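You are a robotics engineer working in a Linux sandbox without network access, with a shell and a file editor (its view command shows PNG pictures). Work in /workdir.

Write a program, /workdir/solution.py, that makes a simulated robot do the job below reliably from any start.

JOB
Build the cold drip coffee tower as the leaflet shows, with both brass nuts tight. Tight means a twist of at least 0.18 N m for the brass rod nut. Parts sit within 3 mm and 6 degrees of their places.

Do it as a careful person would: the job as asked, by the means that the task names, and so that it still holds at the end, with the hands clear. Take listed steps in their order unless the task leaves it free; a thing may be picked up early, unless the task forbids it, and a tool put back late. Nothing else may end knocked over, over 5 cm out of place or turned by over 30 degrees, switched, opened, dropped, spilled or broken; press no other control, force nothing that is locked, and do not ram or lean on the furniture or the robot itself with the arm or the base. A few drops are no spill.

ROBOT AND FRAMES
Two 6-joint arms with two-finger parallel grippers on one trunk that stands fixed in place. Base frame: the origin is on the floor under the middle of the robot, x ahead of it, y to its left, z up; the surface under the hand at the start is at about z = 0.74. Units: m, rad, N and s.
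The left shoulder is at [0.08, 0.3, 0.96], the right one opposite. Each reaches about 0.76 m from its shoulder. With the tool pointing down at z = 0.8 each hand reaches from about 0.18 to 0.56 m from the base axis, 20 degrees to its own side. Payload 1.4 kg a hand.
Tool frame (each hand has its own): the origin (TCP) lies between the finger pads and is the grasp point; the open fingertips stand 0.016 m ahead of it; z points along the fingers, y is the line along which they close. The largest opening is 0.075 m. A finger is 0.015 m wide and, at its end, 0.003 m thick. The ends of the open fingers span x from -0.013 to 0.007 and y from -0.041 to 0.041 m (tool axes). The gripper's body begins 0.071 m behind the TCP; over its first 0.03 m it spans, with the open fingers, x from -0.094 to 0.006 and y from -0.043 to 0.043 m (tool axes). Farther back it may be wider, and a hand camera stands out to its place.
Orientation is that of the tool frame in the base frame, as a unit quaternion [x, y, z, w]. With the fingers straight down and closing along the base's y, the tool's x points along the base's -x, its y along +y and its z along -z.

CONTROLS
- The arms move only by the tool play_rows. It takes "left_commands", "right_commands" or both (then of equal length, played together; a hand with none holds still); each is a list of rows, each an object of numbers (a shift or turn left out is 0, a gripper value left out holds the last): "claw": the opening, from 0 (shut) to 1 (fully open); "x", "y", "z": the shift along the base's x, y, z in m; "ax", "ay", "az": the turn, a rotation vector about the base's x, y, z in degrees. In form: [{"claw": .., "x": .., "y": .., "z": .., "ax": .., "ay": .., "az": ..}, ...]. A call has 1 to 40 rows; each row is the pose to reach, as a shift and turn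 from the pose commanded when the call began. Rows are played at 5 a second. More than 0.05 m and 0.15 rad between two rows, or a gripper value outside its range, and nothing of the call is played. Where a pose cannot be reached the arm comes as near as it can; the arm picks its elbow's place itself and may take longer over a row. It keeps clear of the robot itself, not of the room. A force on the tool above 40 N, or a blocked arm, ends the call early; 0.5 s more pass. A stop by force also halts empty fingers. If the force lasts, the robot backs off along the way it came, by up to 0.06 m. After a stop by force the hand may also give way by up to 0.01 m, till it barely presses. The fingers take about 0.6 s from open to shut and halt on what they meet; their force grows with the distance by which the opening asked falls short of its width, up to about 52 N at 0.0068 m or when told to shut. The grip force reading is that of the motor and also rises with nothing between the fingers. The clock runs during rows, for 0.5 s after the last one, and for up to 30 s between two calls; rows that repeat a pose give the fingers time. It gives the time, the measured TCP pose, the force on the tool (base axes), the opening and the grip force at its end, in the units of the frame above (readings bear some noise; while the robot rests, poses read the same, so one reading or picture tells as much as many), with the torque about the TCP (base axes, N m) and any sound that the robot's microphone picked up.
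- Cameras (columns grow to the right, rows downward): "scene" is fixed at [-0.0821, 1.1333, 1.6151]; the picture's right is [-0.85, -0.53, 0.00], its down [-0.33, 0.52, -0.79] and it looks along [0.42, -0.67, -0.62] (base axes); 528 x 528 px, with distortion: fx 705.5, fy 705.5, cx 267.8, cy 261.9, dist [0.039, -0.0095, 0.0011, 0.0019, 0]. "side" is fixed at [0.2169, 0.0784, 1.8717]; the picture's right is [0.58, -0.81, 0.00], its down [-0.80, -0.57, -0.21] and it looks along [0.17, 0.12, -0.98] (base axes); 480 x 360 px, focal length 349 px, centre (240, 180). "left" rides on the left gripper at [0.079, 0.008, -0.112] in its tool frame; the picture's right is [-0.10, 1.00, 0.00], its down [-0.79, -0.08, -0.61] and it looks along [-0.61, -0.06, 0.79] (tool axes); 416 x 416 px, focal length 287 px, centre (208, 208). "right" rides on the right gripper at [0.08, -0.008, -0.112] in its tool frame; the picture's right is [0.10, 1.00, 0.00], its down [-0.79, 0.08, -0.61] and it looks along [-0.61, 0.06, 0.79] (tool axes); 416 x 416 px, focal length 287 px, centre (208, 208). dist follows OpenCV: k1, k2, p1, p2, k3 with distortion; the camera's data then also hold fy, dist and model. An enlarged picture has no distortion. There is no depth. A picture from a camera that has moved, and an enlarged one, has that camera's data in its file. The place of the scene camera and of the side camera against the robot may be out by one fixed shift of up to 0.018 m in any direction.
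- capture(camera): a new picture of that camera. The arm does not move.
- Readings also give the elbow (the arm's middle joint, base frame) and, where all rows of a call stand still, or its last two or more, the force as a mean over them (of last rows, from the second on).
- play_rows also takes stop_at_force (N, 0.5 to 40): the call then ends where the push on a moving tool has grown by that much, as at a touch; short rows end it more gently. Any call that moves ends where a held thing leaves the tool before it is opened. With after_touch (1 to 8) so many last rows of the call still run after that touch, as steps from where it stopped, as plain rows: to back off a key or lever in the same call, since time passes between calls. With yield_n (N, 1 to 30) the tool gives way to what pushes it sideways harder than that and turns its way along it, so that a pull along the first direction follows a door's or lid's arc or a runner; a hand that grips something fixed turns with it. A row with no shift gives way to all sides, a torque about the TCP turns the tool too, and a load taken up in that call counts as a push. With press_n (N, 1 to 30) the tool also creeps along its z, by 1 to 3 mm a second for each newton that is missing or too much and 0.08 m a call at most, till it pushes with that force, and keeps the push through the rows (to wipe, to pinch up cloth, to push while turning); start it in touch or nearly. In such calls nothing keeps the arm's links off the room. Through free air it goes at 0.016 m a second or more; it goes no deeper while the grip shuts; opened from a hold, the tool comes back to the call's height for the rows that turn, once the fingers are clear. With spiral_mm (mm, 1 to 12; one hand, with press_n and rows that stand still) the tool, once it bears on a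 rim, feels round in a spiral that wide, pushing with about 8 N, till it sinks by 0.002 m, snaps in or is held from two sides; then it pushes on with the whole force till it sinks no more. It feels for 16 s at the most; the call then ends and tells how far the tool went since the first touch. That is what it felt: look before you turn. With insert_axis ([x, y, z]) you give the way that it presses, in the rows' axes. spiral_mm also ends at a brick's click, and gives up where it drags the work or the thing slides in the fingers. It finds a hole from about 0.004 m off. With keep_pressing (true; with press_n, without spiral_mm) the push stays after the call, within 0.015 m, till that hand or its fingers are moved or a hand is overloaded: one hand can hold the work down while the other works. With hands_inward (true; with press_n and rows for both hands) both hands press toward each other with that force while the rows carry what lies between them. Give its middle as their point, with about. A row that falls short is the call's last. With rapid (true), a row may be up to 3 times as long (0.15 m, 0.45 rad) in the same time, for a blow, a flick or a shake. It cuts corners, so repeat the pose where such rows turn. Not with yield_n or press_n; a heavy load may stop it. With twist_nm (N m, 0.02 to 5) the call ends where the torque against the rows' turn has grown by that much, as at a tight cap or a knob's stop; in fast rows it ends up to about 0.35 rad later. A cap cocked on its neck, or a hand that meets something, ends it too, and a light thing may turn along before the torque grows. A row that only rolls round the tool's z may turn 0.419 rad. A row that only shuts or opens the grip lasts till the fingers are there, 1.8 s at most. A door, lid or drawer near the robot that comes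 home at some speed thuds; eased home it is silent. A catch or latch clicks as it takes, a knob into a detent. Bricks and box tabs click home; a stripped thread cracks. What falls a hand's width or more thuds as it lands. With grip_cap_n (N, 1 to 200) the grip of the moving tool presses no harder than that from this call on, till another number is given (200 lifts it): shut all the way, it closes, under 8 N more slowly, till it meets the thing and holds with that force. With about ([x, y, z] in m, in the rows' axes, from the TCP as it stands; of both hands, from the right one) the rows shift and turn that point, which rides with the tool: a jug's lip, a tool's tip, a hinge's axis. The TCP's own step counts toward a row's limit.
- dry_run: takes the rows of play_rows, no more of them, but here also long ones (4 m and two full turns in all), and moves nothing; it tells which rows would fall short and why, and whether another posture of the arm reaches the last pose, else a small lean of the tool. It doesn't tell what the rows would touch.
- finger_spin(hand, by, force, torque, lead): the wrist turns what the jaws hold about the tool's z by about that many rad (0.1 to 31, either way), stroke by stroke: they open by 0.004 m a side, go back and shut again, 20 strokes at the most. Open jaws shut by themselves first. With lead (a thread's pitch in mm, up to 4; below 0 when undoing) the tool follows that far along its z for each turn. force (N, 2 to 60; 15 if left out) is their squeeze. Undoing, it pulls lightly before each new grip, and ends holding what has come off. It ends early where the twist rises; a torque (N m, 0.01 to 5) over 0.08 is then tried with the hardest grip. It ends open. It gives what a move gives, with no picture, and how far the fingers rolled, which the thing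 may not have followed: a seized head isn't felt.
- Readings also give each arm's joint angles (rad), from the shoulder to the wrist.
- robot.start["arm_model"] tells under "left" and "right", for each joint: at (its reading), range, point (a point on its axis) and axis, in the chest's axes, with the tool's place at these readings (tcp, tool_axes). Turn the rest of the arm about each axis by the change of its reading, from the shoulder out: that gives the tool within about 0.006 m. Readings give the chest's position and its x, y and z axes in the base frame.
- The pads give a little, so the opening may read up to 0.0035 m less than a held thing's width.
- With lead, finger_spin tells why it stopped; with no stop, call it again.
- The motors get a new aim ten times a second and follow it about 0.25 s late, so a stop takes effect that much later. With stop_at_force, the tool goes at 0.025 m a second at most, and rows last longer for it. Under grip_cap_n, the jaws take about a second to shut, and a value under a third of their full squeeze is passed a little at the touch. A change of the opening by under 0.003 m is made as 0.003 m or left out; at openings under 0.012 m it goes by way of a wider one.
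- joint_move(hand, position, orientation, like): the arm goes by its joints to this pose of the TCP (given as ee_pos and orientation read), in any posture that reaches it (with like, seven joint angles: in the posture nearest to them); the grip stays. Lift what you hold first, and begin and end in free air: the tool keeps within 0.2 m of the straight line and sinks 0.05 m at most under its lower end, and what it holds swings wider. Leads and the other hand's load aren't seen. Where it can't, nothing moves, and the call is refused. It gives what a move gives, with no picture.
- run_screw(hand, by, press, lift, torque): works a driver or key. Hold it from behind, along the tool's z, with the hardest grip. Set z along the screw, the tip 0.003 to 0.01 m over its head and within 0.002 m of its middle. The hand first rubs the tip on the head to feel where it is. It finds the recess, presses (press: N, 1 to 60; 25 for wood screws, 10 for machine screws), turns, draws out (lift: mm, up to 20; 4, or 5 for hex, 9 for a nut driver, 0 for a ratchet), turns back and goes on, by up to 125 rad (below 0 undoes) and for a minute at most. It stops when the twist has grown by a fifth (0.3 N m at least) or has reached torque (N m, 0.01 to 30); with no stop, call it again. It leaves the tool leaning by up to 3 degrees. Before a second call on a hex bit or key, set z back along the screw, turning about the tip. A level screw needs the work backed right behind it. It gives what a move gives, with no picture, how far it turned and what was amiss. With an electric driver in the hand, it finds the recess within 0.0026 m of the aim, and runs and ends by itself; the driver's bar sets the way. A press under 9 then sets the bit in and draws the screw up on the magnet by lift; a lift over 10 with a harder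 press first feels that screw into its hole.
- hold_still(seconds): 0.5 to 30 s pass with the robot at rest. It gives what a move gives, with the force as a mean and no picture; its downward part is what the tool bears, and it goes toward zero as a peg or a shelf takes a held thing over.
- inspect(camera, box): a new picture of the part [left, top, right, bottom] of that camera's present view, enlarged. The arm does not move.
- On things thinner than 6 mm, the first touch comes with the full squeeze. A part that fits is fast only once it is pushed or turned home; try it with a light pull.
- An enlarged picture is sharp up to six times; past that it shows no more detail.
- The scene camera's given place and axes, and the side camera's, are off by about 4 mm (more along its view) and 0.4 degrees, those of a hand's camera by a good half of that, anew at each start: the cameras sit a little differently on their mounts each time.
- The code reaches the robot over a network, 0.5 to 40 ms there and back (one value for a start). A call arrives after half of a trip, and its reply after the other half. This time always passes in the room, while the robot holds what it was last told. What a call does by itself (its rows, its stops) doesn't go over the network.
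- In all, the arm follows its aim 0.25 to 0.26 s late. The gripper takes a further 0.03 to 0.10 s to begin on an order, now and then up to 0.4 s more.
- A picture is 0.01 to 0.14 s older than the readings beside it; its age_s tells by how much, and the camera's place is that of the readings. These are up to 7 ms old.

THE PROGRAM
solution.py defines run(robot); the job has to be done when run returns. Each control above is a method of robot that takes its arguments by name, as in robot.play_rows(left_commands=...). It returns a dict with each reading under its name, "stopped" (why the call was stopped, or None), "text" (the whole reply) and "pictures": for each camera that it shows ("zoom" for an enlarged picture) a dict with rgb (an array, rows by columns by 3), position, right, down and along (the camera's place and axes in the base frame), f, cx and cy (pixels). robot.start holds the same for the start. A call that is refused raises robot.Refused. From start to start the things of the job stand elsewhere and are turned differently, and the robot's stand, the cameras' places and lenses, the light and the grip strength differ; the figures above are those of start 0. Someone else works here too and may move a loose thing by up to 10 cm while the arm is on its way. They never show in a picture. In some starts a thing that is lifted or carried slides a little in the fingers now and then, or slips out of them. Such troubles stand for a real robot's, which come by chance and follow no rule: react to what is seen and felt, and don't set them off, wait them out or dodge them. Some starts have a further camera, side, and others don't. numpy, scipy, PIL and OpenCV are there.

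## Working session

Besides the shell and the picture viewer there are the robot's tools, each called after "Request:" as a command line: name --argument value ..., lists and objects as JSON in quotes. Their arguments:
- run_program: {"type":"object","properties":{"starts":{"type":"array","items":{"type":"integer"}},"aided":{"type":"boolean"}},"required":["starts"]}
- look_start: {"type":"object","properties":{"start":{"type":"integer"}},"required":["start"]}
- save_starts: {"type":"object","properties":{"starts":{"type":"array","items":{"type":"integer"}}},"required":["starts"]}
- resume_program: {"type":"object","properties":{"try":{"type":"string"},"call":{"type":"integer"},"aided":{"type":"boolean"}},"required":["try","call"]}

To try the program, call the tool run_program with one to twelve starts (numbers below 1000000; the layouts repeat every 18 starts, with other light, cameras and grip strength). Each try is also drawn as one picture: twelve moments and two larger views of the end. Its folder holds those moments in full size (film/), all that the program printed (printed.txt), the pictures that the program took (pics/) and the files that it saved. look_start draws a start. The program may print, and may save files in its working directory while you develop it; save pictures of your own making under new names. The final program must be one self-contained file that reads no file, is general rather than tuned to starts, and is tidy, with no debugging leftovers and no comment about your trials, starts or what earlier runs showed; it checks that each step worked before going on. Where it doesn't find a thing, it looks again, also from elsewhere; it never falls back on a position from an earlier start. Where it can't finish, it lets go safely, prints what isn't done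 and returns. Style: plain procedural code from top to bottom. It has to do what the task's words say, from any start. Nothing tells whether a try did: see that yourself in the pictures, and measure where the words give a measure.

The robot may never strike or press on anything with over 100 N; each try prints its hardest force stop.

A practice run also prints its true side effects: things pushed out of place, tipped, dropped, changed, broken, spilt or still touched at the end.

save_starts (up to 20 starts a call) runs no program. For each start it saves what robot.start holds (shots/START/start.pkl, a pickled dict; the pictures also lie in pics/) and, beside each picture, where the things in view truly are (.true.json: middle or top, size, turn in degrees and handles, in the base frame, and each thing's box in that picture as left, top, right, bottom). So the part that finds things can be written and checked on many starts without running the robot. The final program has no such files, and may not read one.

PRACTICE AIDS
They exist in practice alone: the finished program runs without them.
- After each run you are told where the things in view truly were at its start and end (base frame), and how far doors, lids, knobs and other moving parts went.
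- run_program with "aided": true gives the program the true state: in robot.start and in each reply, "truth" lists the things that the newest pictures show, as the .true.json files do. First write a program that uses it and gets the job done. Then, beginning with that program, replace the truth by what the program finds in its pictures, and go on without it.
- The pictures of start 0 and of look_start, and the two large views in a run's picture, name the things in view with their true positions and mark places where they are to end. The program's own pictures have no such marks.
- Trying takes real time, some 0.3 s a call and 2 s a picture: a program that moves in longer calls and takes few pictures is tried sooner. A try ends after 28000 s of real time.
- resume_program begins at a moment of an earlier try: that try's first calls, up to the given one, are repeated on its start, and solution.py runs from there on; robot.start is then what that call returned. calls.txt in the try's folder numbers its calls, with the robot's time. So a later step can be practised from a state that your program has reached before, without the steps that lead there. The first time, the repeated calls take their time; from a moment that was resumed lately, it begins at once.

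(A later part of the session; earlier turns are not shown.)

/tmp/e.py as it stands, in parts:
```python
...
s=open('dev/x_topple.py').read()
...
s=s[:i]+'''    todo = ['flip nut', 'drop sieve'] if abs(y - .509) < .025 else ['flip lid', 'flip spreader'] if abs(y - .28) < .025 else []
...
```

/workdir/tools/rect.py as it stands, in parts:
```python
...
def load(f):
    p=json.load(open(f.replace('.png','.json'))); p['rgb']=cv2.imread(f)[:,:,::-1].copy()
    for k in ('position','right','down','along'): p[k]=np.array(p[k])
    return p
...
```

```bash
cd /workdir && cat src/40_arm.py src/50_motion.py; cat tools/track.py
```

```text
# ---------------------------------------------------------------- the arms' kinematics
# Angles: yaw, shoulder, elbow, wrist pitch, wrist swing, roll. "links" are where the links truly
# stand; the motors' readings differ from them by the gears' play and by calibrated offsets.

UPPER_ARM = 0.264
FOREARM = np.array([-0.06, 0.0, 0.245])
WRIST = 0.074
TOOL = np.array([0.044, 0.0, 0.1663])
CHAIN = ((2, (0.02, 0, 0)), (1, (0, 0, UPPER_ARM)), (1, FOREARM), (1, (0, 0, WRIST)), (0, (0, 0, 0)), (2, TOOL))
JOINT_LOW = np.array([-2.3, -1.45, 0.38, -1.49, -1.45, -2.0])
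JOINT_HIGH = np.array([2.3, 2.0, 2.9, 1.52, 1.45, 2.0])
# With a straighter elbow than this, the arm is unsteady.
STEADY_ELBOW = 0.62
STIFFNESS = np.array([45, 80, 100, 15, 5, 6])
# How far the fingertips give under a newton without the motors' readings showing it.
FLEX = 0.3 * MM
PLAY = np.array([4.7, 1.1, 0.6, 1.0, 2.7, 1.7]) * 1e-3
# How far a motor's aim has to lead its joint to overcome friction, turning up and turning down.
# The shoulder's friction grows by the second table's amount for each metre of lever.
DRAG = np.array([[11, 5, 17, 23, 24, 21], [-11, -3, -24, -26, -23, -20]]) * 1e-3
DRAG_PER_LEVER = np.array([[0, 48, 0, 0, 0, 0], [0, -76, 0, 0, 0, 0]]) * 1e-3
# Likely sizes of the calibration's unknowns: joint offsets, twist of the arm's mount, shift of
# the hand, turn of its camera about the fingertips, sag of three joints per metre of lever.
SPREAD = np.r_[0.02, 0.02, 0.02, 0.04, 0.04, 0.05, [0.005] * 3, 0.006, 0.02, 0.002,
               0.002, 0.002, 0.005, [0.004] * 3, 0.02, 0.03, 0.06]
ARMS = {}


def chain(angles):
    """The frames at the six joints' far ends, from the shoulder; the last is the tool's."""
    angles = np.asarray(angles)
    T, frames = np.eye(4), []
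    for i, (axis, link) in enumerate(CHAIN):
        a, b = (axis + 1) % 3, (axis + 2) % 3
        step = np.zeros(angles.shape[:-1] + (4, 4))
        step[..., 3, 3] = step[..., axis, axis] = 1
        step[..., a, a] = step[..., b, b] = np.cos(angles[..., i])
        step[..., b, a] = np.sin(angles[..., i])
        step[..., a, b] = -step[..., b, a]
        step[..., :3, 3] = step[..., :3, :3] @ np.array(link, float)
        T = T @ step
        frames.append(T)
    return np.stack(frames, -3)


def jacobian(frames, point):
    """The twist of a point on the tool for a unit turn of each joint."""
    axes = np.array([frames[i, :3, axis] for i, (axis, _) in enumerate(CHAIN)])
    pivots = np.array([apply(frames[i], -np.array(link)) for i, (_, link) in enumerate(CHAIN)])
    return np.vstack([np.cross(axes, point - pivots).T, axes.T])


def solve_joints(hand, tools):
    """Link angles for tool poses; for poses out of reach, they lie beyond the joints' ends."""
    T = inverse(ARMS[hand]["mount"]) @ tools @ inverse(ARMS[hand]["hand"])
    x, z = T[..., :3, 0], T[..., :3, 2]
    wrist = T[..., :3, 3] - T[..., :3, :3] @ TOOL
    yaw = np.arctan2(wrist[..., 1], wrist[..., 0])
    out = np.stack([np.cos(yaw), np.sin(yaw), 0 * yaw], -1)
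    pitch = np.arctan2((z * out).sum(-1), z[..., 2]) % (2 * np.pi)
    swing = np.arcsin(np.clip((z * np.cross(out, UP)).sum(-1), -1, 1))
    swing_axis = out * np.cos(pitch)[..., None] - UP * np.sin(pitch)[..., None]
    roll = np.arctan2((np.cross(swing_axis, x) * z).sum(-1), (swing_axis * x).sum(-1))
    r = (wrist * out).sum(-1) - 0.02 - WRIST * np.sin(pitch)
    h = wrist[..., 2] - WRIST * np.cos(pitch)
    fore = np.linalg.norm(FOREARM)
    bend = np.arccos(np.clip((r * r + h * h - UPPER_ARM ** 2 - fore ** 2) / (2 * UPPER_ARM * fore), -1, 1))
    shoulder = np.arctan2(r, h) - np.arctan2(fore * np.sin(bend), UPPER_ARM + fore * np.cos(bend))
    elbow = bend - np.arctan2(FOREARM[0], FOREARM[2])
    return np.stack([yaw, shoulder, elbow, pitch - shoulder - elbow, swing, roll], -1)


def joint_room(hand, links):
    """How far the joints stay inside their ends; below 0, the posture is out of reach."""
    motors = links - ARMS[hand]["calibration"][:6] * SPREAD[:6]
    return np.minimum(np.minimum(motors - JOINT_LOW, JOINT_HIGH - motors).min(-1), links[..., 2] - JOINT_LOW[2])


def levers(angles):
    """How far the hand's weight hangs out from the shoulder, elbow and wrist."""
    frames = chain(angles)
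    return -jacobian(frames, apply(frames[5], [-0.044, 0, -0.15]))[2, 1:4]


def offsets(hand, angles):
    values = ARMS[hand]["calibration"] * SPREAD
    return values[:6] + np.r_[0, values[18:] * levers(angles), 0, 0]


def calibrate(hand, calibration):
    arm, values = ARMS[hand], calibration * SPREAD
    arm["calibration"] = calibration
    arm["mount"] = twisted(arm["given_mount"], values[6:12])
    arm["hand"] = pose(np.eye(3), values[12:15])
    arm["camera"] = pose(turn(values[15:18]), 0) @ arm["given_camera"]


def links_now(hand):
    return ARMS[hand]["gears"] + offsets(hand, ARMS[hand]["gears"])


def frames_at(hand, links):
    frames = ARMS[hand]["mount"] @ chain(links)
    frames[..., 5, :, :] = frames[..., 5, :, :] @ ARMS[hand]["hand"]
    return frames


def tool_now(hand):
    return frames_at(hand, links_now(hand))[5]


def camera_basis(hand, gears):
    """The hand camera's pose, and its twist for a unit change of each of the calibration's unknowns."""
    frames = frames_at(hand, gears + offsets(hand, gears))
    camera = frames[5] @ ARMS[hand]["camera"]
    joints = jacobian(frames, camera[:3, 3])
    carriers = []
    for frame in (ARMS[hand]["mount"], frames[5]):
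        carriers.append(np.kron(np.eye(2), frame[:3, :3]))
        carriers[-1][:3, 3:] = np.cross(frame[:3, :3].T, camera[:3, 3] - frame[:3, 3]).T
    return camera, np.hstack([joints, *carriers, joints[:, 1:4] * levers(gears)]) * SPREAD


def read_pose(reply, hand):
    return pose(Rotation.from_quat(reply[hand + "_orientation"]).as_matrix(), reply[hand + "_ee_pos"])


def read_motors(reply, hand):
    """The motors' angles, sharpened by the finer reading of the tool's position."""
    q, s = np.array(reply[hand + "_joint angles"]), -SIDE[hand]
    angles = np.array([s * q[0], q[1], q[3], q[4], s * (q[5] - np.pi / 2), s * q[6]])
    frames = ARMS[hand]["given_mount"] @ chain(angles)
    J = jacobian(frames, frames[5, :3, 3])[:3]
    return angles + J.T @ np.linalg.solve(J @ J.T + 0.02 * np.eye(3), reply[hand + "_ee_pos"] - frames[5, :3, 3])


def set_up_arm(start, hand):
    points = np.array(start["arm_model"][hand]["point"])
    shoulder = np.round(start["chest position"], 3) + [points[0, 0], points[0, 1], points[1, 2]]
    ARMS[hand] = arm = {"given_mount": pose(np.eye(3), shoulder), "held": None, "opening": start[hand + "_opening"],
                        "given_camera": inverse(read_pose(start, hand)) @ lens_of(start["pictures"][hand])["T"],
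                        "anchored": False, "reading": list(start[hand + "_joint angles"])}
    arm["gears"] = arm["aim"] = read_motors(start, hand)
    calibrate(hand, np.zeros(len(SPREAD)))
    forget_friction(hand)


# ---------------------------------------------------------------- moving an arm

SHOULDER = np.eye(6)[1]
TOUCH_LAG = 0.022
# At rest, the leads are eased so far into the joints' friction that no jolt or light touch moves them.
REST = np.array([[-6, -14, 2, 4, -9, -8], [6, 14, 6, 6, 9, 8]]) * 1e-3


def take_readings(reply):
    for hand, arm in ARMS.items():
        motors = read_motors(reply, hand)
        arm["gears"] = motors - PLAY * np.clip((arm["aim"] - motors) / 0.012, -1, 1)
        arm["opening"], arm["reading"] = reply[hand + "_opening"], list(reply[hand + "_joint angles"])
        arm["torque"] = reply[hand + "_torque"]
        if arm["held"]:
            arm["held"]["T"] = tool_now(hand) @ arm["grip"]


def anchor_aim(robot, hand):
    """Rows count from the commanded pose; a joint move on the spot makes that pose known."""
    arm = ARMS[hand]
    tool = arm["given_mount"] @ chain(arm["aim"])[5]
    try:
        take_readings(robot.joint_move(hand=hand, position=tool[:3, 3].tolist(), like=arm["reading"],
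                                       orientation=Rotation.from_matrix(tool[:3, :3]).as_quat().tolist()))
        arm["anchored"] = True
    except robot.Refused:
        arm["anchored"] = False


def play(robot, hand, aims, opening=None, **options):
    """Plays the motors' aims as rows. Tells whether they all ran."""
    arm = ARMS[hand]
    steps = [arm["aim"]]
    for aim in np.clip(aims, JOINT_LOW - 0.01, JOINT_HIGH + 0.01):
        jump = twist_between(chain(steps[-1])[5], chain(aim)[5])
        count = int(max(np.linalg.norm(jump[:3]) / 0.046, np.linalg.norm(jump[3:]) / 0.128)) + 1
        steps += list(np.linspace(steps[-1], aim, count + 1)[1:])
    claw = {} if opening is None else {"claw": float(np.clip(opening / FULL_OPENING, 0, 1))}
    while len(steps) > 1:
        tools = chain(steps[:41])[:, 5]
        twists = np.array([twist_between(tools[0], tool) for tool in tools[1:]])
        twists = twists[np.maximum.accumulate(np.linalg.norm(twists[:, 3:], axis=1)) < 1.8] / [1, 1, 1, DEG, DEG, DEG]
        rows = [dict(zip(("x", "y", "z", "ax", "ay", "az"), twist), **claw) for twist in twists.tolist()]
        try:
            reply = robot.play_rows(**{hand + "_commands": rows}, **options)
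        except robot.Refused:
            arm["anchored"] = False
            return False
        steps = steps[len(rows):]
        cut_short = reply["stopped"] or "short by" in reply["text"]
        arm["aim"] = read_motors(reply, hand) if cut_short else steps[0]
        take_readings(reply)
        if cut_short:
            arm["anchored"] = False
            return False
    return True


def usual_drag(links):
    return DRAG + DRAG_PER_LEVER * abs(levers(links)[0])


def forget_friction(hand):
    ARMS[hand].update(friction=np.ones((2, 6)), rest=REST)


def follow(robot, hand, path, opening=None, free=True):
    """Takes the links along a path, each motor's aim leading its joint by that joint's drag. In free air,
    the lag left at the end tells the friction anew, and a joint that crept gets another resting lead."""
    arm = ARMS[hand]
    anchor = links_now(hand)
    lead = np.clip(arm["aim"] - arm["gears"], *arm["rest"])
    zero = arm["gears"] - anchor + offsets(hand, anchor)
    way, aims = np.zeros(6), []
    for links in path:
        moves = np.abs(links - anchor) > 0.0008
        way = np.where(moves, np.sign(links - anchor), way)
        anchor = np.where(moves, links, anchor)
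        lead = np.select([way > 0, way < 0], arm["friction"] * usual_drag(anchor), lead)
        aims.append(zero + anchor - offsets(hand, anchor) + lead)
    done = play(robot, hand, aims + [aims[-1], aims[-1], aims[-1] - lead + np.clip(lead, *arm["rest"])], opening)
    if done and free:
        friction = np.clip((aims[-1] - arm["gears"]) / usual_drag(anchor), 0.1, 2.0)
        arm["friction"] = np.where([way > 0, way < 0], friction, arm["friction"])
        crept = np.sign(np.trunc((links_now(hand) - anchor) / 0.002)) * (way == 0)
        arm["rest"] = np.clip(arm["rest"] - 0.006 * crept, REST - 0.018, REST + 0.006)
    return done


def eased(length):
    """Marks from 0 to length, at most 1 apart and closer at both ends."""
    count = int(length) + 4
    speeds = np.minimum(1, np.minimum(np.arange(1, count + 1) / 2.5, np.arange(count, 0, -1) ** 1.5 / 8))
    return np.cumsum(speeds) / speeds.sum() * length


def back_out(robot, hand):
    """Draws the tool out of a narrow spot, on the freest straight line between up and backward."""
    tool = tool_now(hand)
    lines = np.array([[shifted(tool, (up * UP - (1 - up) * tool[:3, 2]) * length) for length in np.arange(1, 13) * 0.01]
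                      for up in (1, 0.75, 0.5, 0.25, 0)])
    links = solve_joints(hand, lines)
    free = np.minimum(travel_clearance(hand, links, ARMS[hand]["opening"]), joint_room(hand, links).clip(0, 6 * MM))
    glide(robot, hand, lines[free.sum(1).argmax(), -1], 0.012)


def travel(robot, hand, goal, opening=None):
    """Goes to a posture by a way that keeps clear of everything, slowly where it is narrow.
    Tells whether it got there."""
    width = ARMS[hand]["opening"] if opening is None else opening
    if not ARMS[hand]["anchored"]:
        anchor_aim(robot, hand)
    if travel_clearance(hand, links_now(hand)[None], width)[0] < 5 * MM:
        back_out(robot, hand)
    corners = plan_path(hand, goal, width) if joint_room(hand, goal) > 0 else None
    if corners is None:
        return False
    path = joint_path(corners, 0.008)
    tools = frames_at(hand, path)[:, 5]
    steps = np.array([twist_between(a, b) for a, b in zip(tools, tools[1:])])
    pace = np.clip(travel_clearance(hand, path[1:], ARMS[hand]["opening"]) / 0.03, 0.3, 1)
    rows = np.r_[0, np.cumsum((np.linalg.norm(steps.reshape(-1, 2, 3), axis=2) / [0.04, 0.115]).max(1) / pace)]
    forget_friction(hand)
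    done = follow(robot, hand, np.column_stack([np.interp(eased(rows[-1]), rows, q) for q in path.T]), opening)
    return done and np.linalg.norm((tool_now(hand) - tools[-1])[:3, 3]) < 0.025


def glide(robot, hand, target, step=0.015, free=True):
    """Takes the tool along a straight line to a pose, or as far as the joints reach."""
    start = tool_now(hand)
    twist = twist_between(start, target)
    count = int(max(np.linalg.norm(twist[:3]) / step, np.linalg.norm(twist[3:]) / 0.08)) + 1
    path = solve_joints(hand, np.array([twisted(start, twist * (k + 1) / count) for k in range(count)]))
    reached = np.minimum.accumulate(joint_room(hand, path)) > min(0, joint_room(hand, links_now(hand))) - 0.02
    return reached[0] and follow(robot, hand, path[reached], free=free) and reached[-1]


def sunk(hand, links, point, z):
    """The posture in which the shoulder alone has brought a point on the tool to the height z."""
    for _ in range(2):
        frames = frames_at(hand, links)
        place = apply(frames[5], point)
        links = links + SHOULDER * (z - place[2]) / jacobian(frames, place)[2, 1]
    return links


def course(hand, mark, goal):
    """The arm's frames after a dip to the goal's height, and by what twist a mark on the tool would miss the goal."""
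    frames = frames_at(hand, sunk(hand, links_now(hand), mark[:3, 3], goal[2, 3]))
    return frames, twist_between(frames[5] @ mark, goal)


def poise(robot, hand, mark, goal, height, tolerance):
    """Brings a mark on the tool about so high over its goal that a dip would take it there.
    The last millimetres across are made by the wrist alone, which has the least friction."""
    point = mark[:3, 3]
    start = frames_at(hand, sunk(hand, solve_joints(hand, goal @ inverse(mark)), point, goal[2, 3] + height))[5]
    weights = np.array([1, 1, 1, 0.02, 0.02, 0.06])
    for attempt in range(20):
        links = links_now(hand)
        frames, miss = course(hand, mark, goal)
        excess = apply(tool_now(hand), point)[2] - goal[2, 3] - height
        distance = np.linalg.norm(miss * [1, 1, 0, 0.25, 0.25, 0.1])
        if excess < -0.6 * height and distance < 0.02:
            done = follow(robot, hand, [sunk(hand, links, point, goal[2, 3] + height)])
        elif excess > 6 * MM or distance > (5 + attempt / 3) * MM:
            done = glide(robot, hand, start)
        else:
            J = jacobian(frames, apply(frames[5], point))[:, [1, 3, 4, 5]] * weights[:, None]
            step = np.linalg.solve(J.T @ J + 0.0005 * np.eye(4), J.T @ (miss * weights))
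            if np.linalg.norm(J @ step) < tolerance * (1 + attempt / 12):
                return True
            step[np.linalg.norm(J * step, axis=0) < 0.5 * tolerance] = 0
            done = follow(robot, hand, [links + np.r_[0, 0, 0, step[1:]]])
        if not done:
            break
    return False


def dip(robot, hand, point, z, slack=0.8 * MM):
    """Sinks a point on the tool to the height z by the shoulder alone, while friction holds the
    other joints. It ends at a touch of a few newtons. Tells whether it got there."""
    arm = ARMS[hand]
    before, drag = arm["gears"], usual_drag(arm["gears"])[0, 1]
    for _ in range(8):
        lag = arm["aim"][1] - arm["gears"][1]
        touches = lag > drag + 0.8 * TOUCH_LAG or (before - arm["gears"])[2:4].sum() > 0.01
        if touches or apply(tool_now(hand), point)[2] < z + slack:
            break
        rest = (sunk(hand, links_now(hand), point, z) - links_now(hand))[1]
        first = max(lag, 0.7 * drag)
        leads = np.linspace(first, min(first + max(rest, 0.005), drag + TOUCH_LAG), 2 + int(min(rest, 0.03) / 0.008))
        if not play(robot, hand, [arm["aim"] + SHOULDER * (lead - lag) for lead in (*leads, leads[-1])]):
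            break
    return apply(tool_now(hand), point)[2] < z + slack


def set_opening(robot, hand, opening, force=200):
    return play(robot, hand, [ARMS[hand]["aim"]] * 2, opening, grip_cap_n=force)


import glob,pickle,sys,numpy as np
# track.py run name : where the named part truly was, whenever that changes
last={}
for f in sorted(glob.glob('/workdir/runs/%s/v*.pkl'%sys.argv[1].replace('_','_start'))):
    for t in pickle.load(open(f,'rb')).get('truth') or []:
        if sys.argv[2] in t['name']:
            k=(tuple(t['centre']),t['tilt'])
            if k not in last: print(f.split('/')[-1][1:-4],*t['centre'],t['tilt'],end='; ')
            last[k]=1
print()
```

```bash
cd /workdir && python3 - <<'E'
import pickle,numpy as np,glob
np.set_printoptions(precision=2,suppress=True,linewidth=200)
M=pickle.load(open('runs/024_start40/moves.pkl','rb'))
for m in M:
    if 585<=m['call']<=606: print(m['call'],m['hand'],len(m['path']),'dq',((m['q1']-m['q0'])*1e3).round(),'miss',((m['q1']-m['path'][-1])*1e3).round(),'lag',(m['lag']*1e3).round(),m['wrench'])
E
grep -n "" runs/024_start40/calls.txt | sed -n 595,608p | cut -c1-200
for s in 36 37 38 39 40 41 42 51; do echo $s; python3 tools/track.py 024_$s mat | cut -c1-900; done; grep -h start_thread runs/0*/log.txt | awk '{print $4}' | sort | uniq -c
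```

```text
585 left 1 dq [-2. -0. -0.  0.  5. -0.] miss [-2. -0. -0.  1.  2. -0.] lag [ -4. -14.   2.   3.   7.  -7.] [2.7, -1.0, -0.1, -0.03, -0.04, 0.0]
586 left 1 dq [ 1.  0.  0. -0. -8.  0.] miss [ 1.  0.  0.  1. -1.  0.] lag [ -1. -14.   2.   3.  -8.  -7.] [1.6, -0.8, -1.3, -0.03, -0.05, -0.05]
587 left 1 dq [ 2.  0. -0. -0.  2. -0.] miss [ 2.  0. -0. -0. -2. -0.] lag [ -2. -14.   2.   4.  11.  -7.] [1.7, -0.8, -1.3, 0.01, -0.08, -0.03]
588 left 1 dq [ 3. -0.  0.  0.  5.  0.] miss [ 3. -0.  0.  0.  0.  0.] lag [ -3. -14.   2.   4.   9.  -7.] [1.7, -1.0, -0.1, 0.09, -0.07, 0.03]
589 left 1 dq [-1.  0. -0. -2.  4. -0.] miss [-1.  0. -0. -1. -2. -0.] lag [ -2. -14.   3.   5.  11.  -7.] [0.9, -0.1, -0.6, 0.04, -0.11, -0.03]
602 left 2 dq [  6.   3. -19.  67.  16.   0.] miss [ 5.  8. 35.  9. 15. -0.] lag [ -3. -22. -34.  -3.  -7.  -7.] [-2.8, 1.7, -8.6, 0.07, -0.15, 0.03]
603 left 10 dq [   5.   55. -400.  371.   18.   11.] miss [   2.  -27.  197. -144.   16.    8.] lag [0. 0. 0. 0. 0. 0.] [-1.1, -0.6, 0.5, -0.02, 0.03, 0.02]
604 left 5 dq [   5.  -11.  259. -271.   -8.  -19.] miss [ 3.  2. -1. -1.  2. -4.] lag [  2. -15.   7.   5. -10.  -4.] [3.9, -1.7, 0.3, -0.04, -0.08, -0.01]
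595:595 916.8 s play_rows
596:596 917.9 s play_rows
597:597 919.0 s play_rows
598:598 919.1 s capture
599:599 919.1 s inspect
600:600 919.2 s inspect
601:601 919.3 s inspect
602:602 922.0 s play_rows
603:603 925.1 s play_rows
604:604 927.3 s play_rows
605:605 927.4 s capture
606:606 927.4 s inspect
607:607 927.5 s inspect
608:608 927.6 s inspect
36
0075_survey 0.546 0.322 0.744 0; 0093_mat 0.455 0.159 0.787 0; 0104_mat 0.457 0.158 0.775 1; 0117_mat 0.458 0.159 0.775 1; 0125_mat 0.455 0.16 0.764 0; 0833_nut 0.454 0.16 0.764 0; 1043_flask 0.453 0.159 0.764 0; 
37
0075_survey 0.338 -0.002 0.744 0; 0116_mat 0.506 -0.138 0.788 0; 0123_mat 0.508 -0.14 0.773 1; 0131_mat 0.505 -0.14 0.764 0; 0822_nut 0.504 -0.14 0.764 0; 0889_nut 0.503 -0.139 0.764 0; 1177_nut 0.503 -0.14 0.764 0; 
38
0135_survey 0.32 0.029 0.744 0; 0152_mat 0.507 0.108 0.789 1; 0159_mat 0.507 0.11 0.772 2; 0168_mat 0.505 0.111 0.764 0; 0759_nut 0.506 0.111 0.764 0; 0864_nut 0.507 0.111 0.764 0; 
39
0075_survey 0.624 0.123 0.744 0; 0079_find 0.628 0.065 0.744 0; 0097_mat 0.428 0.53 0.777 1; 0101_mat 0.427 0.533 0.764 1; 0112_mat 0.424 0.533 0.744 0; 0127_mat 0.503 0.109 0.788 0; 0139_mat 0.506 0.108 0.774 1; 0147_mat 0.508 0.11 0.774 1; 0152_mat 0.507 0.109 0.774 1; 0161_mat 0.504 0.11 0.764 0; 0789_nut 0.504 0.111 0.764 0; 0856_nut 0.505 0.111 0.764 0; 0976_nut 0.506 0.112 0.764 0; 1042_nut 0.506 0.111 0.764 0; 1228_nut 0.503 0.111 0.764 0; 1236_nut 0.502 0.111 0.764 0; 
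40
0075_survey 0.515 0.509 0.744 0; 0094_mat 0.456 0.059 0.788 0; 0102_mat 0.457 0.059 0.773 1; 0111_mat 0.455 0.06 0.764 0; 0608_nut 0.437 0.085 0.764 0; 0655_nut 0.438 0.085 0.764 0; 0755_nut 0.438 0.086 0.764 0; 
41
0076_survey 0.524 0.28 0.744 0; 0095_mat 0.406 0.21 0.788 0; 0101_mat 0.408 0.208 0.773 2; 0109_mat 0.406 0.21 0.764 0; 0596_nut 0.405 0.21 0.764 0; 0937_nut 0.405 0.209 0.764 0; 1018_nut 0.402 0.21 0.764 0; 1032_nut 0.4 0.211 0.764 0; 
42
0075_survey 0.286 0.266 0.744 0; 0098_mat 0.449 0.053 0.788 1; 0105_mat 0.456 0.058 0.774 1; 0112_mat 0.456 0.059 0.774 1; 0120_mat 0.454 0.061 0.764 0; 0148_beaker 0.454 0.06 0.764 0; 0745_nut 0.455 0.061 0.764 0; 
51
0075_survey 0.77 0.404 0.744 0; 0101_mat 0.427 0.434 0.778 0; 0105_mat 0.434 0.439 0.767 1; 0115_mat 0.428 0.436 0.744 0; 0130_mat 0.608 0.007 0.789 2; 0136_mat 0.608 0.01 0.777 1; 0143_mat 0.607 0.009 0.776 1; 0153_mat 0.605 0.011 0.764 0; 0238_beaker 0.605 0.01 0.764 0; 
      3 False
     34 True
```

```bash
cd /workdir && ls runs/024_start36 | grep -v -E '^(o|v)[0-9]|state' ; for s in 36 37 38 39 40 41 42; do echo "== $s"; grep -E 'stroke|tighten' runs/024_start$s/log.txt | awk '/tighten/{print p3; print p2; print p1; print} {p3=p2;p2=p1;p1=$0}' | cut -c1-120; done
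```

```text
calls.txt
film.png
log.txt
moves.pkl
printed.txt
solution.py
== 36
 775  1248  stroke 120 0.04 [1, 4, 4, 1, 5, 3, 7] 0.14 0.0243
 786  1268  stroke 83 0.28 [3, 5, 9, 13, 29, 31] 0.41 0.0243
 792  1279  stroke 29 0.36 [14, 39] 0.5 0.0243
 797  1283 tighten True
 983  1634  stroke 120 0.04 [4, 2, 4, 2, 0, 9, 2] 0.05 0.0243
 994  1654  stroke 102 0.26 [2, 2, 3, 4, 15, 32] 0.43 0.0243
 999  1664  stroke 18 0.31 [37] 0.47 0.0243
1004  1667 tighten True
== 37
 923  1520  stroke 57 0.21 [11, 15, 23, 27, 22] 0.28 0.0248
 930  1532  stroke 18 0.26 [32] 0.33 0.0242
 938  1542  stroke 18 0.28 [34] 0.35 0.0242
 942  1546 tighten True
1164  1986  stroke 40 0.16 [11, 19, 10] 0.12 0.0245
1173  2000  stroke 22 0.29 [27, 33] 0.4 0.0242
1183  2013  stroke 32 0.38 [9, 42] 0.49 0.0245
1188  2017 tighten True
== 38
 853  1500  stroke 58 0.21 [13, 21, 26, 27, 25, 11] 0.11 0.0243
 859  1510  stroke 18 0.34 [40] 0.47 0.0245
 868  1520  stroke 18 0.32 [38] 0.43 0.0245
 873  1523 tighten True
1083  1939  stroke 57 0.17 [6, 15, 25, 10] 0.1 0.0245
1089  1949  stroke 18 0.32 [40] 0.45 0.0244
1099  1960  stroke 18 0.29 [37] 0.45 0.0243
1104  1964 tighten True
== 39
 956  1543  stroke 96 0.04 [5, 3, 3, 4, 10, 10] 0.14 0.0243
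 965  1558  stroke 41 0.34 [15, 22, 32, 40] 0.51 0.0243
 970  1566  stroke 18 0.38 [44] 0.52 0.0245
 976  1570 tighten True
1214  2046  stroke 45 0.25 [8, 27, 33, 29] 0.37 0.0243
1223  2059  stroke 52 0.22 [13, 18, 30, 22] 0.31 0.0243
1231  2069  stroke 26 0.33 [25, 41] 0.52 0.0245
1236  2073 tighten True
== 40
 763  1230  stroke 120 0.01 [4, 5, 2, 4, 4, 6, 5] 0.08 0.024
 775  1252  stroke 118 0.29 [5, 4, 2, 3, 3, 17, 34] 0.44 0.024
 781  1263  stroke 18 0.35 [40] 0.47 0.0246
 787  1266 tighten True
1037  1714  stroke 96 0.0 [6, 6, 3, 7, 6, 7] 0.1 0.0244
1046  1730  stroke 41 0.33 [8, 29, 39] 0.52 0.0242
1053  1740  stroke 18 0.38 [45] 0.56 0.024
1059  1744 tighten True
== 41
 756  1286  stroke 120 0.02 [4, 0, 4, 2, 2, 5, 5] 0.07 0.0244
 768  1308  stroke 85 0.29 [1, 2, 1, 16, 28, 32] 0.41 0.0244
 775  1320  stroke 27 0.28 [18, 31] 0.4 0.0241
 780  1323 tighten True
1013  1754  stroke 26 0.16 [19, 0] -0.02 0.0
1022  1765  stroke 23 0.21 [24, 15] 0.15 0.0244
1027  1772  stroke 18 0.32 [35] 0.39 0.0248
1032  1776 tighten True
== 42
 788  1270  stroke 120 0.02 [8, 5, 9, 6, 5, 9, 8] 0.11 0.0242
 801  1293  stroke 105 0.37 [3, 4, 7, 8, 23, 30, 31, 43] 0.51 0.0242
 806  1303  stroke 18 0.39 [45] 0.58 0.0244
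 811  1307 tighten True
1007  1704  stroke 96 0.04 [3, 3, 2, 10, 2, 9] 0.13 0.0242
1013  1716  stroke 36 0.38 [11, 44] 0.59 0.0242
1020  1726  stroke 18 0.41 [48] 0.59 0.0246
1025  1729 tighten True
```

```bash
cd /workdir && cat > tools/final.py <<'E'
import glob,pickle,sys,numpy as np
for r in sys.argv[1:]:
    fs=sorted(glob.glob('/workdir/runs/%s/v*.pkl'%r.replace('_','_start')))
    T=pickle.load(open(fs[-1],'rb'))['truth']
    y=[t for t in T if 'yoke' in t['name']]; c=np.mean([t['centre'] for t in y],0)
    print(r,c.round(4)[:2],' '.join('%s(%.1f,%.1f,%d)'%(t['name'].split()[-1][:4],*(1e3*(np.array(t['centre'])-c)[:2]),t['tilt']) for t in sorted(T,key=lambda t:t['centre'][2]) if np.linalg.norm((t['centre']-c)[:2])<.03))
E
python3 tools/final.py 024_36 024_37 024_38 024_39 024_40 024_41 024_42 022_8 022_9 020_17; for s in 36 37 38 39 40 41 42 51; do grep -B1 'TRUTH.*beaker' runs/024_start$s/log.txt | cut -c1-95; done
```

```text
024_36 [0.4535 0.159 ] mat(-0.5,0.0,0) beak(-1.5,-3.0,0) yoke(-0.5,0.0,0) siev(-0.5,0.0,0) cup(-0.5,0.0,0) spre(-0.5,0.0,0) yoke(0.5,0.0,0) flas(0.5,0.0,0) valv(0.5,1.0,0) lid(1.5,0.0,0)
024_37 [ 0.501 -0.14 ] mat(2.0,0.0,0) beak(2.0,1.0,0) yoke(0.0,0.0,0) siev(-1.0,-1.0,0) cup(0.0,0.0,0) spre(-1.0,0.0,0) yoke(0.0,0.0,0) flas(0.0,0.0,0) valv(0.0,0.0,0) lid(1.0,-1.0,0)
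024_38 [0.505 0.11 ] mat(1.0,1.0,0) beak(1.0,-1.0,0) yoke(0.0,1.0,0) siev(0.0,0.0,0) cup(0.0,1.0,0) spre(-1.0,0.0,0) yoke(0.0,-1.0,0) flas(-1.0,-1.0,0) valv(0.0,0.0,0) lid(0.0,0.0,0)
024_39 [0.5025 0.111 ] mat(-0.5,0.0,0) beak(-0.5,-2.0,0) yoke(0.5,0.0,0) siev(-0.5,-1.0,0) cup(0.5,-1.0,0) spre(0.5,0.0,0) yoke(-0.5,0.0,0) flas(-1.5,0.0,0) valv(-2.5,0.0,0) lid(-1.5,0.0,0)
024_40 [0.437  0.0855] mat(0.0,-0.5,0) beak(1.0,1.5,0) yoke(0.0,0.5,0) siev(-1.0,0.5,0) cup(0.0,1.5,0) spre(0.0,2.5,0) yoke(0.0,-0.5,0) flas(1.0,-0.5,0) valv(0.0,-1.5,0) lid(2.0,-0.5,0)
024_41 [0.399 0.211] mat(1.0,0.0,0) beak(-2.0,0.0,0) yoke(0.0,0.0,0) siev(-3.0,1.0,0) cup(-2.0,0.0,0) spre(-3.0,1.0,0) yoke(0.0,0.0,0) flas(0.0,0.0,0) valv(0.0,1.0,1) lid(0.0,1.0,0)
024_42 [0.455 0.06 ] mat(0.0,1.0,0) beak(0.0,0.0,0) yoke(0.0,0.0,0) siev(2.0,0.0,0) cup(1.0,0.0,0) spre(1.0,-1.0,0) yoke(0.0,0.0,0) flas(-1.0,0.0,0) valv(1.0,1.0,1) lid(0.0,0.0,0)
022_8 [0.453  0.0605] mat(0.0,-0.5,0) beak(-2.0,-0.5,0) yoke(0.0,0.5,0) siev(-1.0,-0.5,0) cup(-1.0,-0.5,0) spre(-1.0,-0.5,0) yoke(0.0,-0.5,0) flas(0.0,0.5,0) valv(1.0,0.5,0) lid(0.0,0.5,0)
022_9 [ 0.454 -0.04 ] mat(0.0,0.0,0) beak(0.0,0.0,0) yoke(0.0,0.0,0) siev(0.0,0.0,0) cup(0.0,0.0,0) spre(1.0,0.0,0) yoke(0.0,0.0,0) flas(-1.0,1.0,0) valv(-2.0,1.0,0) lid(-1.0,2.0,0)
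020_17 [ 0.454 -0.14 ] mat(1.0,0.0,0) beak(0.0,-1.0,0) yoke(0.0,0.0,0) siev(-2.0,-1.0,0) cup(-1.0,-1.0,0) spre(-1.0,-1.0,0) yoke(0.0,0.0,0) flas(-1.0,1.0,0) valv(-2.0,0.0,0) lid(0.0,0.0,0)
 164   294  refit beaker 2 [-0.6 -0.1 30. ] lean [ 0.1 -0.4] yaw -48.0 moved [ 0.4 -0.7  1.  -0
 164   294  TRUTH red banded beaker [0.456, 0.159, 0.801] [0.769, 0.834] 0 56.0
 169   326  refit beaker 2 [ 0.5 -0.5 30. ] lean [-0.3 -0.1] yaw -60.0 moved [ 0.4  0.6  1.   0
 169   326  TRUTH red banded beaker [0.506, -0.14, 0.801] [0.769, 0.834] 0 19.0
 207   458  refit beaker 2 [-0.4 -0.2 30.1] lean [ 0.1 -0.1] yaw -66.1 moved [ 0.2 -0.5  1.1 -0
 207   458  TRUTH red banded beaker [0.505, 0.109, 0.801] [0.769, 0.834] 0 123.0
 336   559  refit beaker 2 [-0.7 -0.5 29.7] lean [ 0.  -0.1] yaw 162.2 moved [ 0.5 -0.8  0.7 -0
 336   559  TRUTH red banded beaker [0.505, 0.109, 0.801] [0.769, 0.834] 0 -82.0
 156   294  refit beaker 2 [ 0.8 -0.8 30.1] lean [ 0.  -0.1] yaw -78.0 moved [ 0.7  0.6  1.1 -0
 156   294  TRUTH red banded beaker [0.456, 0.061, 0.801] [0.769, 0.834] 0 -144.0
 154   282  refit beaker 2 [ 0.4  0.1 30. ] lean [ 0.  -0.4] yaw -35.9 moved [ 0.   0.4  1.  -0
 154   282  TRUTH red banded beaker [0.405, 0.21, 0.801] [0.769, 0.834] 0 133.0
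 157   292  refit beaker 2 [ 0.1  0.6 29.8] lean [-0.3 -0.3] yaw -102.0 moved [-0.8 -0.3  0.8  
 157   292  TRUTH red banded beaker [0.455, 0.06, 0.801] [0.769, 0.834] 0 -63.0
 218   338  refit beaker 2 [-0.8  2.  30.2] lean [-0.1  0. ] yaw -84.1 moved [-2.  -0.8  1.2  0
 218   338  TRUTH red banded beaker [0.603, 0.009, 0.801] [0.769, 0.834] 0 -118.0
--
 260   392  refit beaker 2 [-1.4  0.5 29.1] lean [ 0.9 -0.1] yaw -84.1 moved [-0.5 -1.8  0.1 -0
 260   392  TRUTH red banded beaker [0.604, 0.008, 0.801] [0.769, 0.834] 0 -118.0
```

```bash
cd /workdir && for s in 36 39 41; do echo $s; python3 tools/track.py 024_$s beaker | tr ';' '\n' | grep ' 0.801' | tr '\n' ';'; echo; done;  for s in 41 40; do python3 tools/track.py 024_$s cup | tr ';' '\n' | grep ' 0.87' | tr '\n' ';'; echo; python3 tools/track.py 024_$s sieve | tr ';' '\n' | grep ' 0.867' | tr '\n' ';'; echo; done; sed -n 1,75p src/20_shapes.py
```

```text
36
 0164_beaker 0.456 0.159 0.801 0; 0623_nut 0.455 0.159 0.801 0; 0833_nut 0.454 0.159 0.801 0; 0940_nut 0.453 0.159 0.801 0; 1043_flask 0.452 0.156 0.801 0;
39
 0336_beaker 0.505 0.109 0.801 0; 0789_nut 0.504 0.108 0.801 0; 0830_nut 0.505 0.108 0.801 0; 0906_nut 0.506 0.109 0.801 0; 1236_nut 0.502 0.109 0.801 0;
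41
 0154_beaker 0.405 0.21 0.801 0; 0596_nut 0.404 0.21 0.801 0; 0937_nut 0.403 0.21 0.801 0; 1018_nut 0.4 0.21 0.801 0; 1032_nut 0.397 0.211 0.801 0;
 0319_cup 0.403 0.21 0.87 0; 0823_nut 0.404 0.21 0.87 0; 1018_nut 0.4 0.21 0.87 0; 1032_nut 0.397 0.211 0.87 0;
 0385_sieve 0.402 0.21 0.867 0; 0780_nut 0.402 0.211 0.867 0; 0823_nut 0.405 0.211 0.867 0; 0868_nut 0.405 0.21 0.867 0; 0903_nut 0.404 0.21 0.867 0; 1018_nut 0.398 0.21 0.867 0; 1032_nut 0.396 0.212 0.867 0;
 0337_cup 0.453 0.06 0.87 0; 0384_sieve 0.454 0.06 0.87 0; 0608_nut 0.437 0.087 0.87 0;
 0384_sieve 0.454 0.06 0.867 0; 0608_nut 0.436 0.086 0.867 0; 0718_nut 0.437 0.086 0.867 0; 0954_nut 0.436 0.087 0.867 0;
# ---------------------------------------------------------------- shapes of the things
# A piece is a list of edge samples (point, the normals of its two faces), a list of solids (a box
# cut to a hollow cylinder: low corner, high corner, x, inner and outer radius) and a material.
# Sizes are given in mm. A thing is a dict with its kind and the pose T of its foot.

WOOD, CORK, BRASS, BLUE, RED, GREEN, GREY, STEEL, GLASS, DARK, STONE, TABLETOP, WHITE = range(13)
ROD_X = 70 * MM
ROD_TOP = 200 * MM
LEAFLET_SLANT = 150 / 260


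def lathe(profile, material, x=0.0):
    """A turned piece from its closed, anticlockwise (radius, height) profile."""
    points = np.array(profile, float)
    steps = np.roll(points, -1, 0) - points
    normals = unit(np.c_[steps[:, 1], -steps[:, 0]])
    facets = 72 if points[:, 0].max() > 20 else 36
    angles = np.arange(facets) * 2 * np.pi / facets
    half = np.pi / facets

    def swept(rz, lag=0.0):
        return np.c_[rz[0] * np.cos(angles + lag), rz[0] * np.sin(angles + lag), np.full(facets, rz[1])]

    edges, solids = [], []
    for i, (point, step) in enumerate(zip(points, steps)):
        if point[0] > 0 and normals[i - 1] @ step < 0:
            ring = np.c_[swept(point), swept(normals[i - 1]), swept(normals[i])]
            edges.append(ring[::1 if point[0] > 8 else 3])
        radius = min(point[0], point[0] + step[0])
        if radius > 0:
            count = int(abs(step[1]) / 2.5)
            for k in range(count):
                edges.append(np.c_[swept(point + step * (k + 0.5) / count),
                                   swept(normals[i], -half), swept(normals[i], half)])
            if step[1] > 0:
                solids.append([x - radius, -radius, point[1], x + radius, radius, point[1] + step[1],
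                               x, points[:, 0].min(), radius])
    edges = np.vstack(edges)
    edges[:, 0] += x
    return edges, np.array(solids), material


def block(low, high, material, axes=(0, 1, 2), bore=(0.0, 0.0)):
    """A box with its edges along the given axes, and an upright bore (x, radius)."""
    corners = np.array([low, high], float)
    edges = []
    for a in axes:
        b, c = (a + 1) % 3, (a + 2) % 3
        for along in np.arange(low[a] + 3, high[a] - 2, 3.0):
            for i, j in ((0, 0), (0, 1), (1, 0), (1, 1)):
                row = np.zeros(9)
                row[[a, b, c, 3 + b, 6 + c]] = along, corners[i, b], corners[j, c], 2 * i - 1, 2 * j - 1
                edges.append(row)
    return np.array(edges), np.array([[*low, *high, *bore, 1000.0]]), material


def sheet(corners, spacing, material, solids=()):
    """The rim of a thin, nearly flat piece, along the open line through its corners."""
    corners = np.array(corners, float)
    normal = unit(np.cross(corners, np.roll(corners, -1, 0)).sum(0))
    edges = []
    for a, b in zip(corners, corners[1:]):
        outward = 0.01 * unit(np.cross(b - a, normal))
        count = max(2, int(np.linalg.norm(b - a) / spacing))
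        edges += [np.r_[a + (b - a) * (k + 0.5) / count, outward + normal, outward - normal] for k in range(count)]
    return np.array(edges), np.array(solids).reshape(-1, 9), material


def tube(inner, outer, low, high, material, bevel=0.0, x=0.0):
    top = [(outer, high - bevel), (outer - bevel, high)] if bevel else [(outer, high)]
    return lathe([(inner, low), (outer, low), *top, (inner, high)], material, x)


def spindle(h):
    return lathe([(4.6, 0), (13, 0), (13, 7), (9.3, 11), (10.2, h / 2), (9.3, h - 11), (13, h - 7), (13, h),
```

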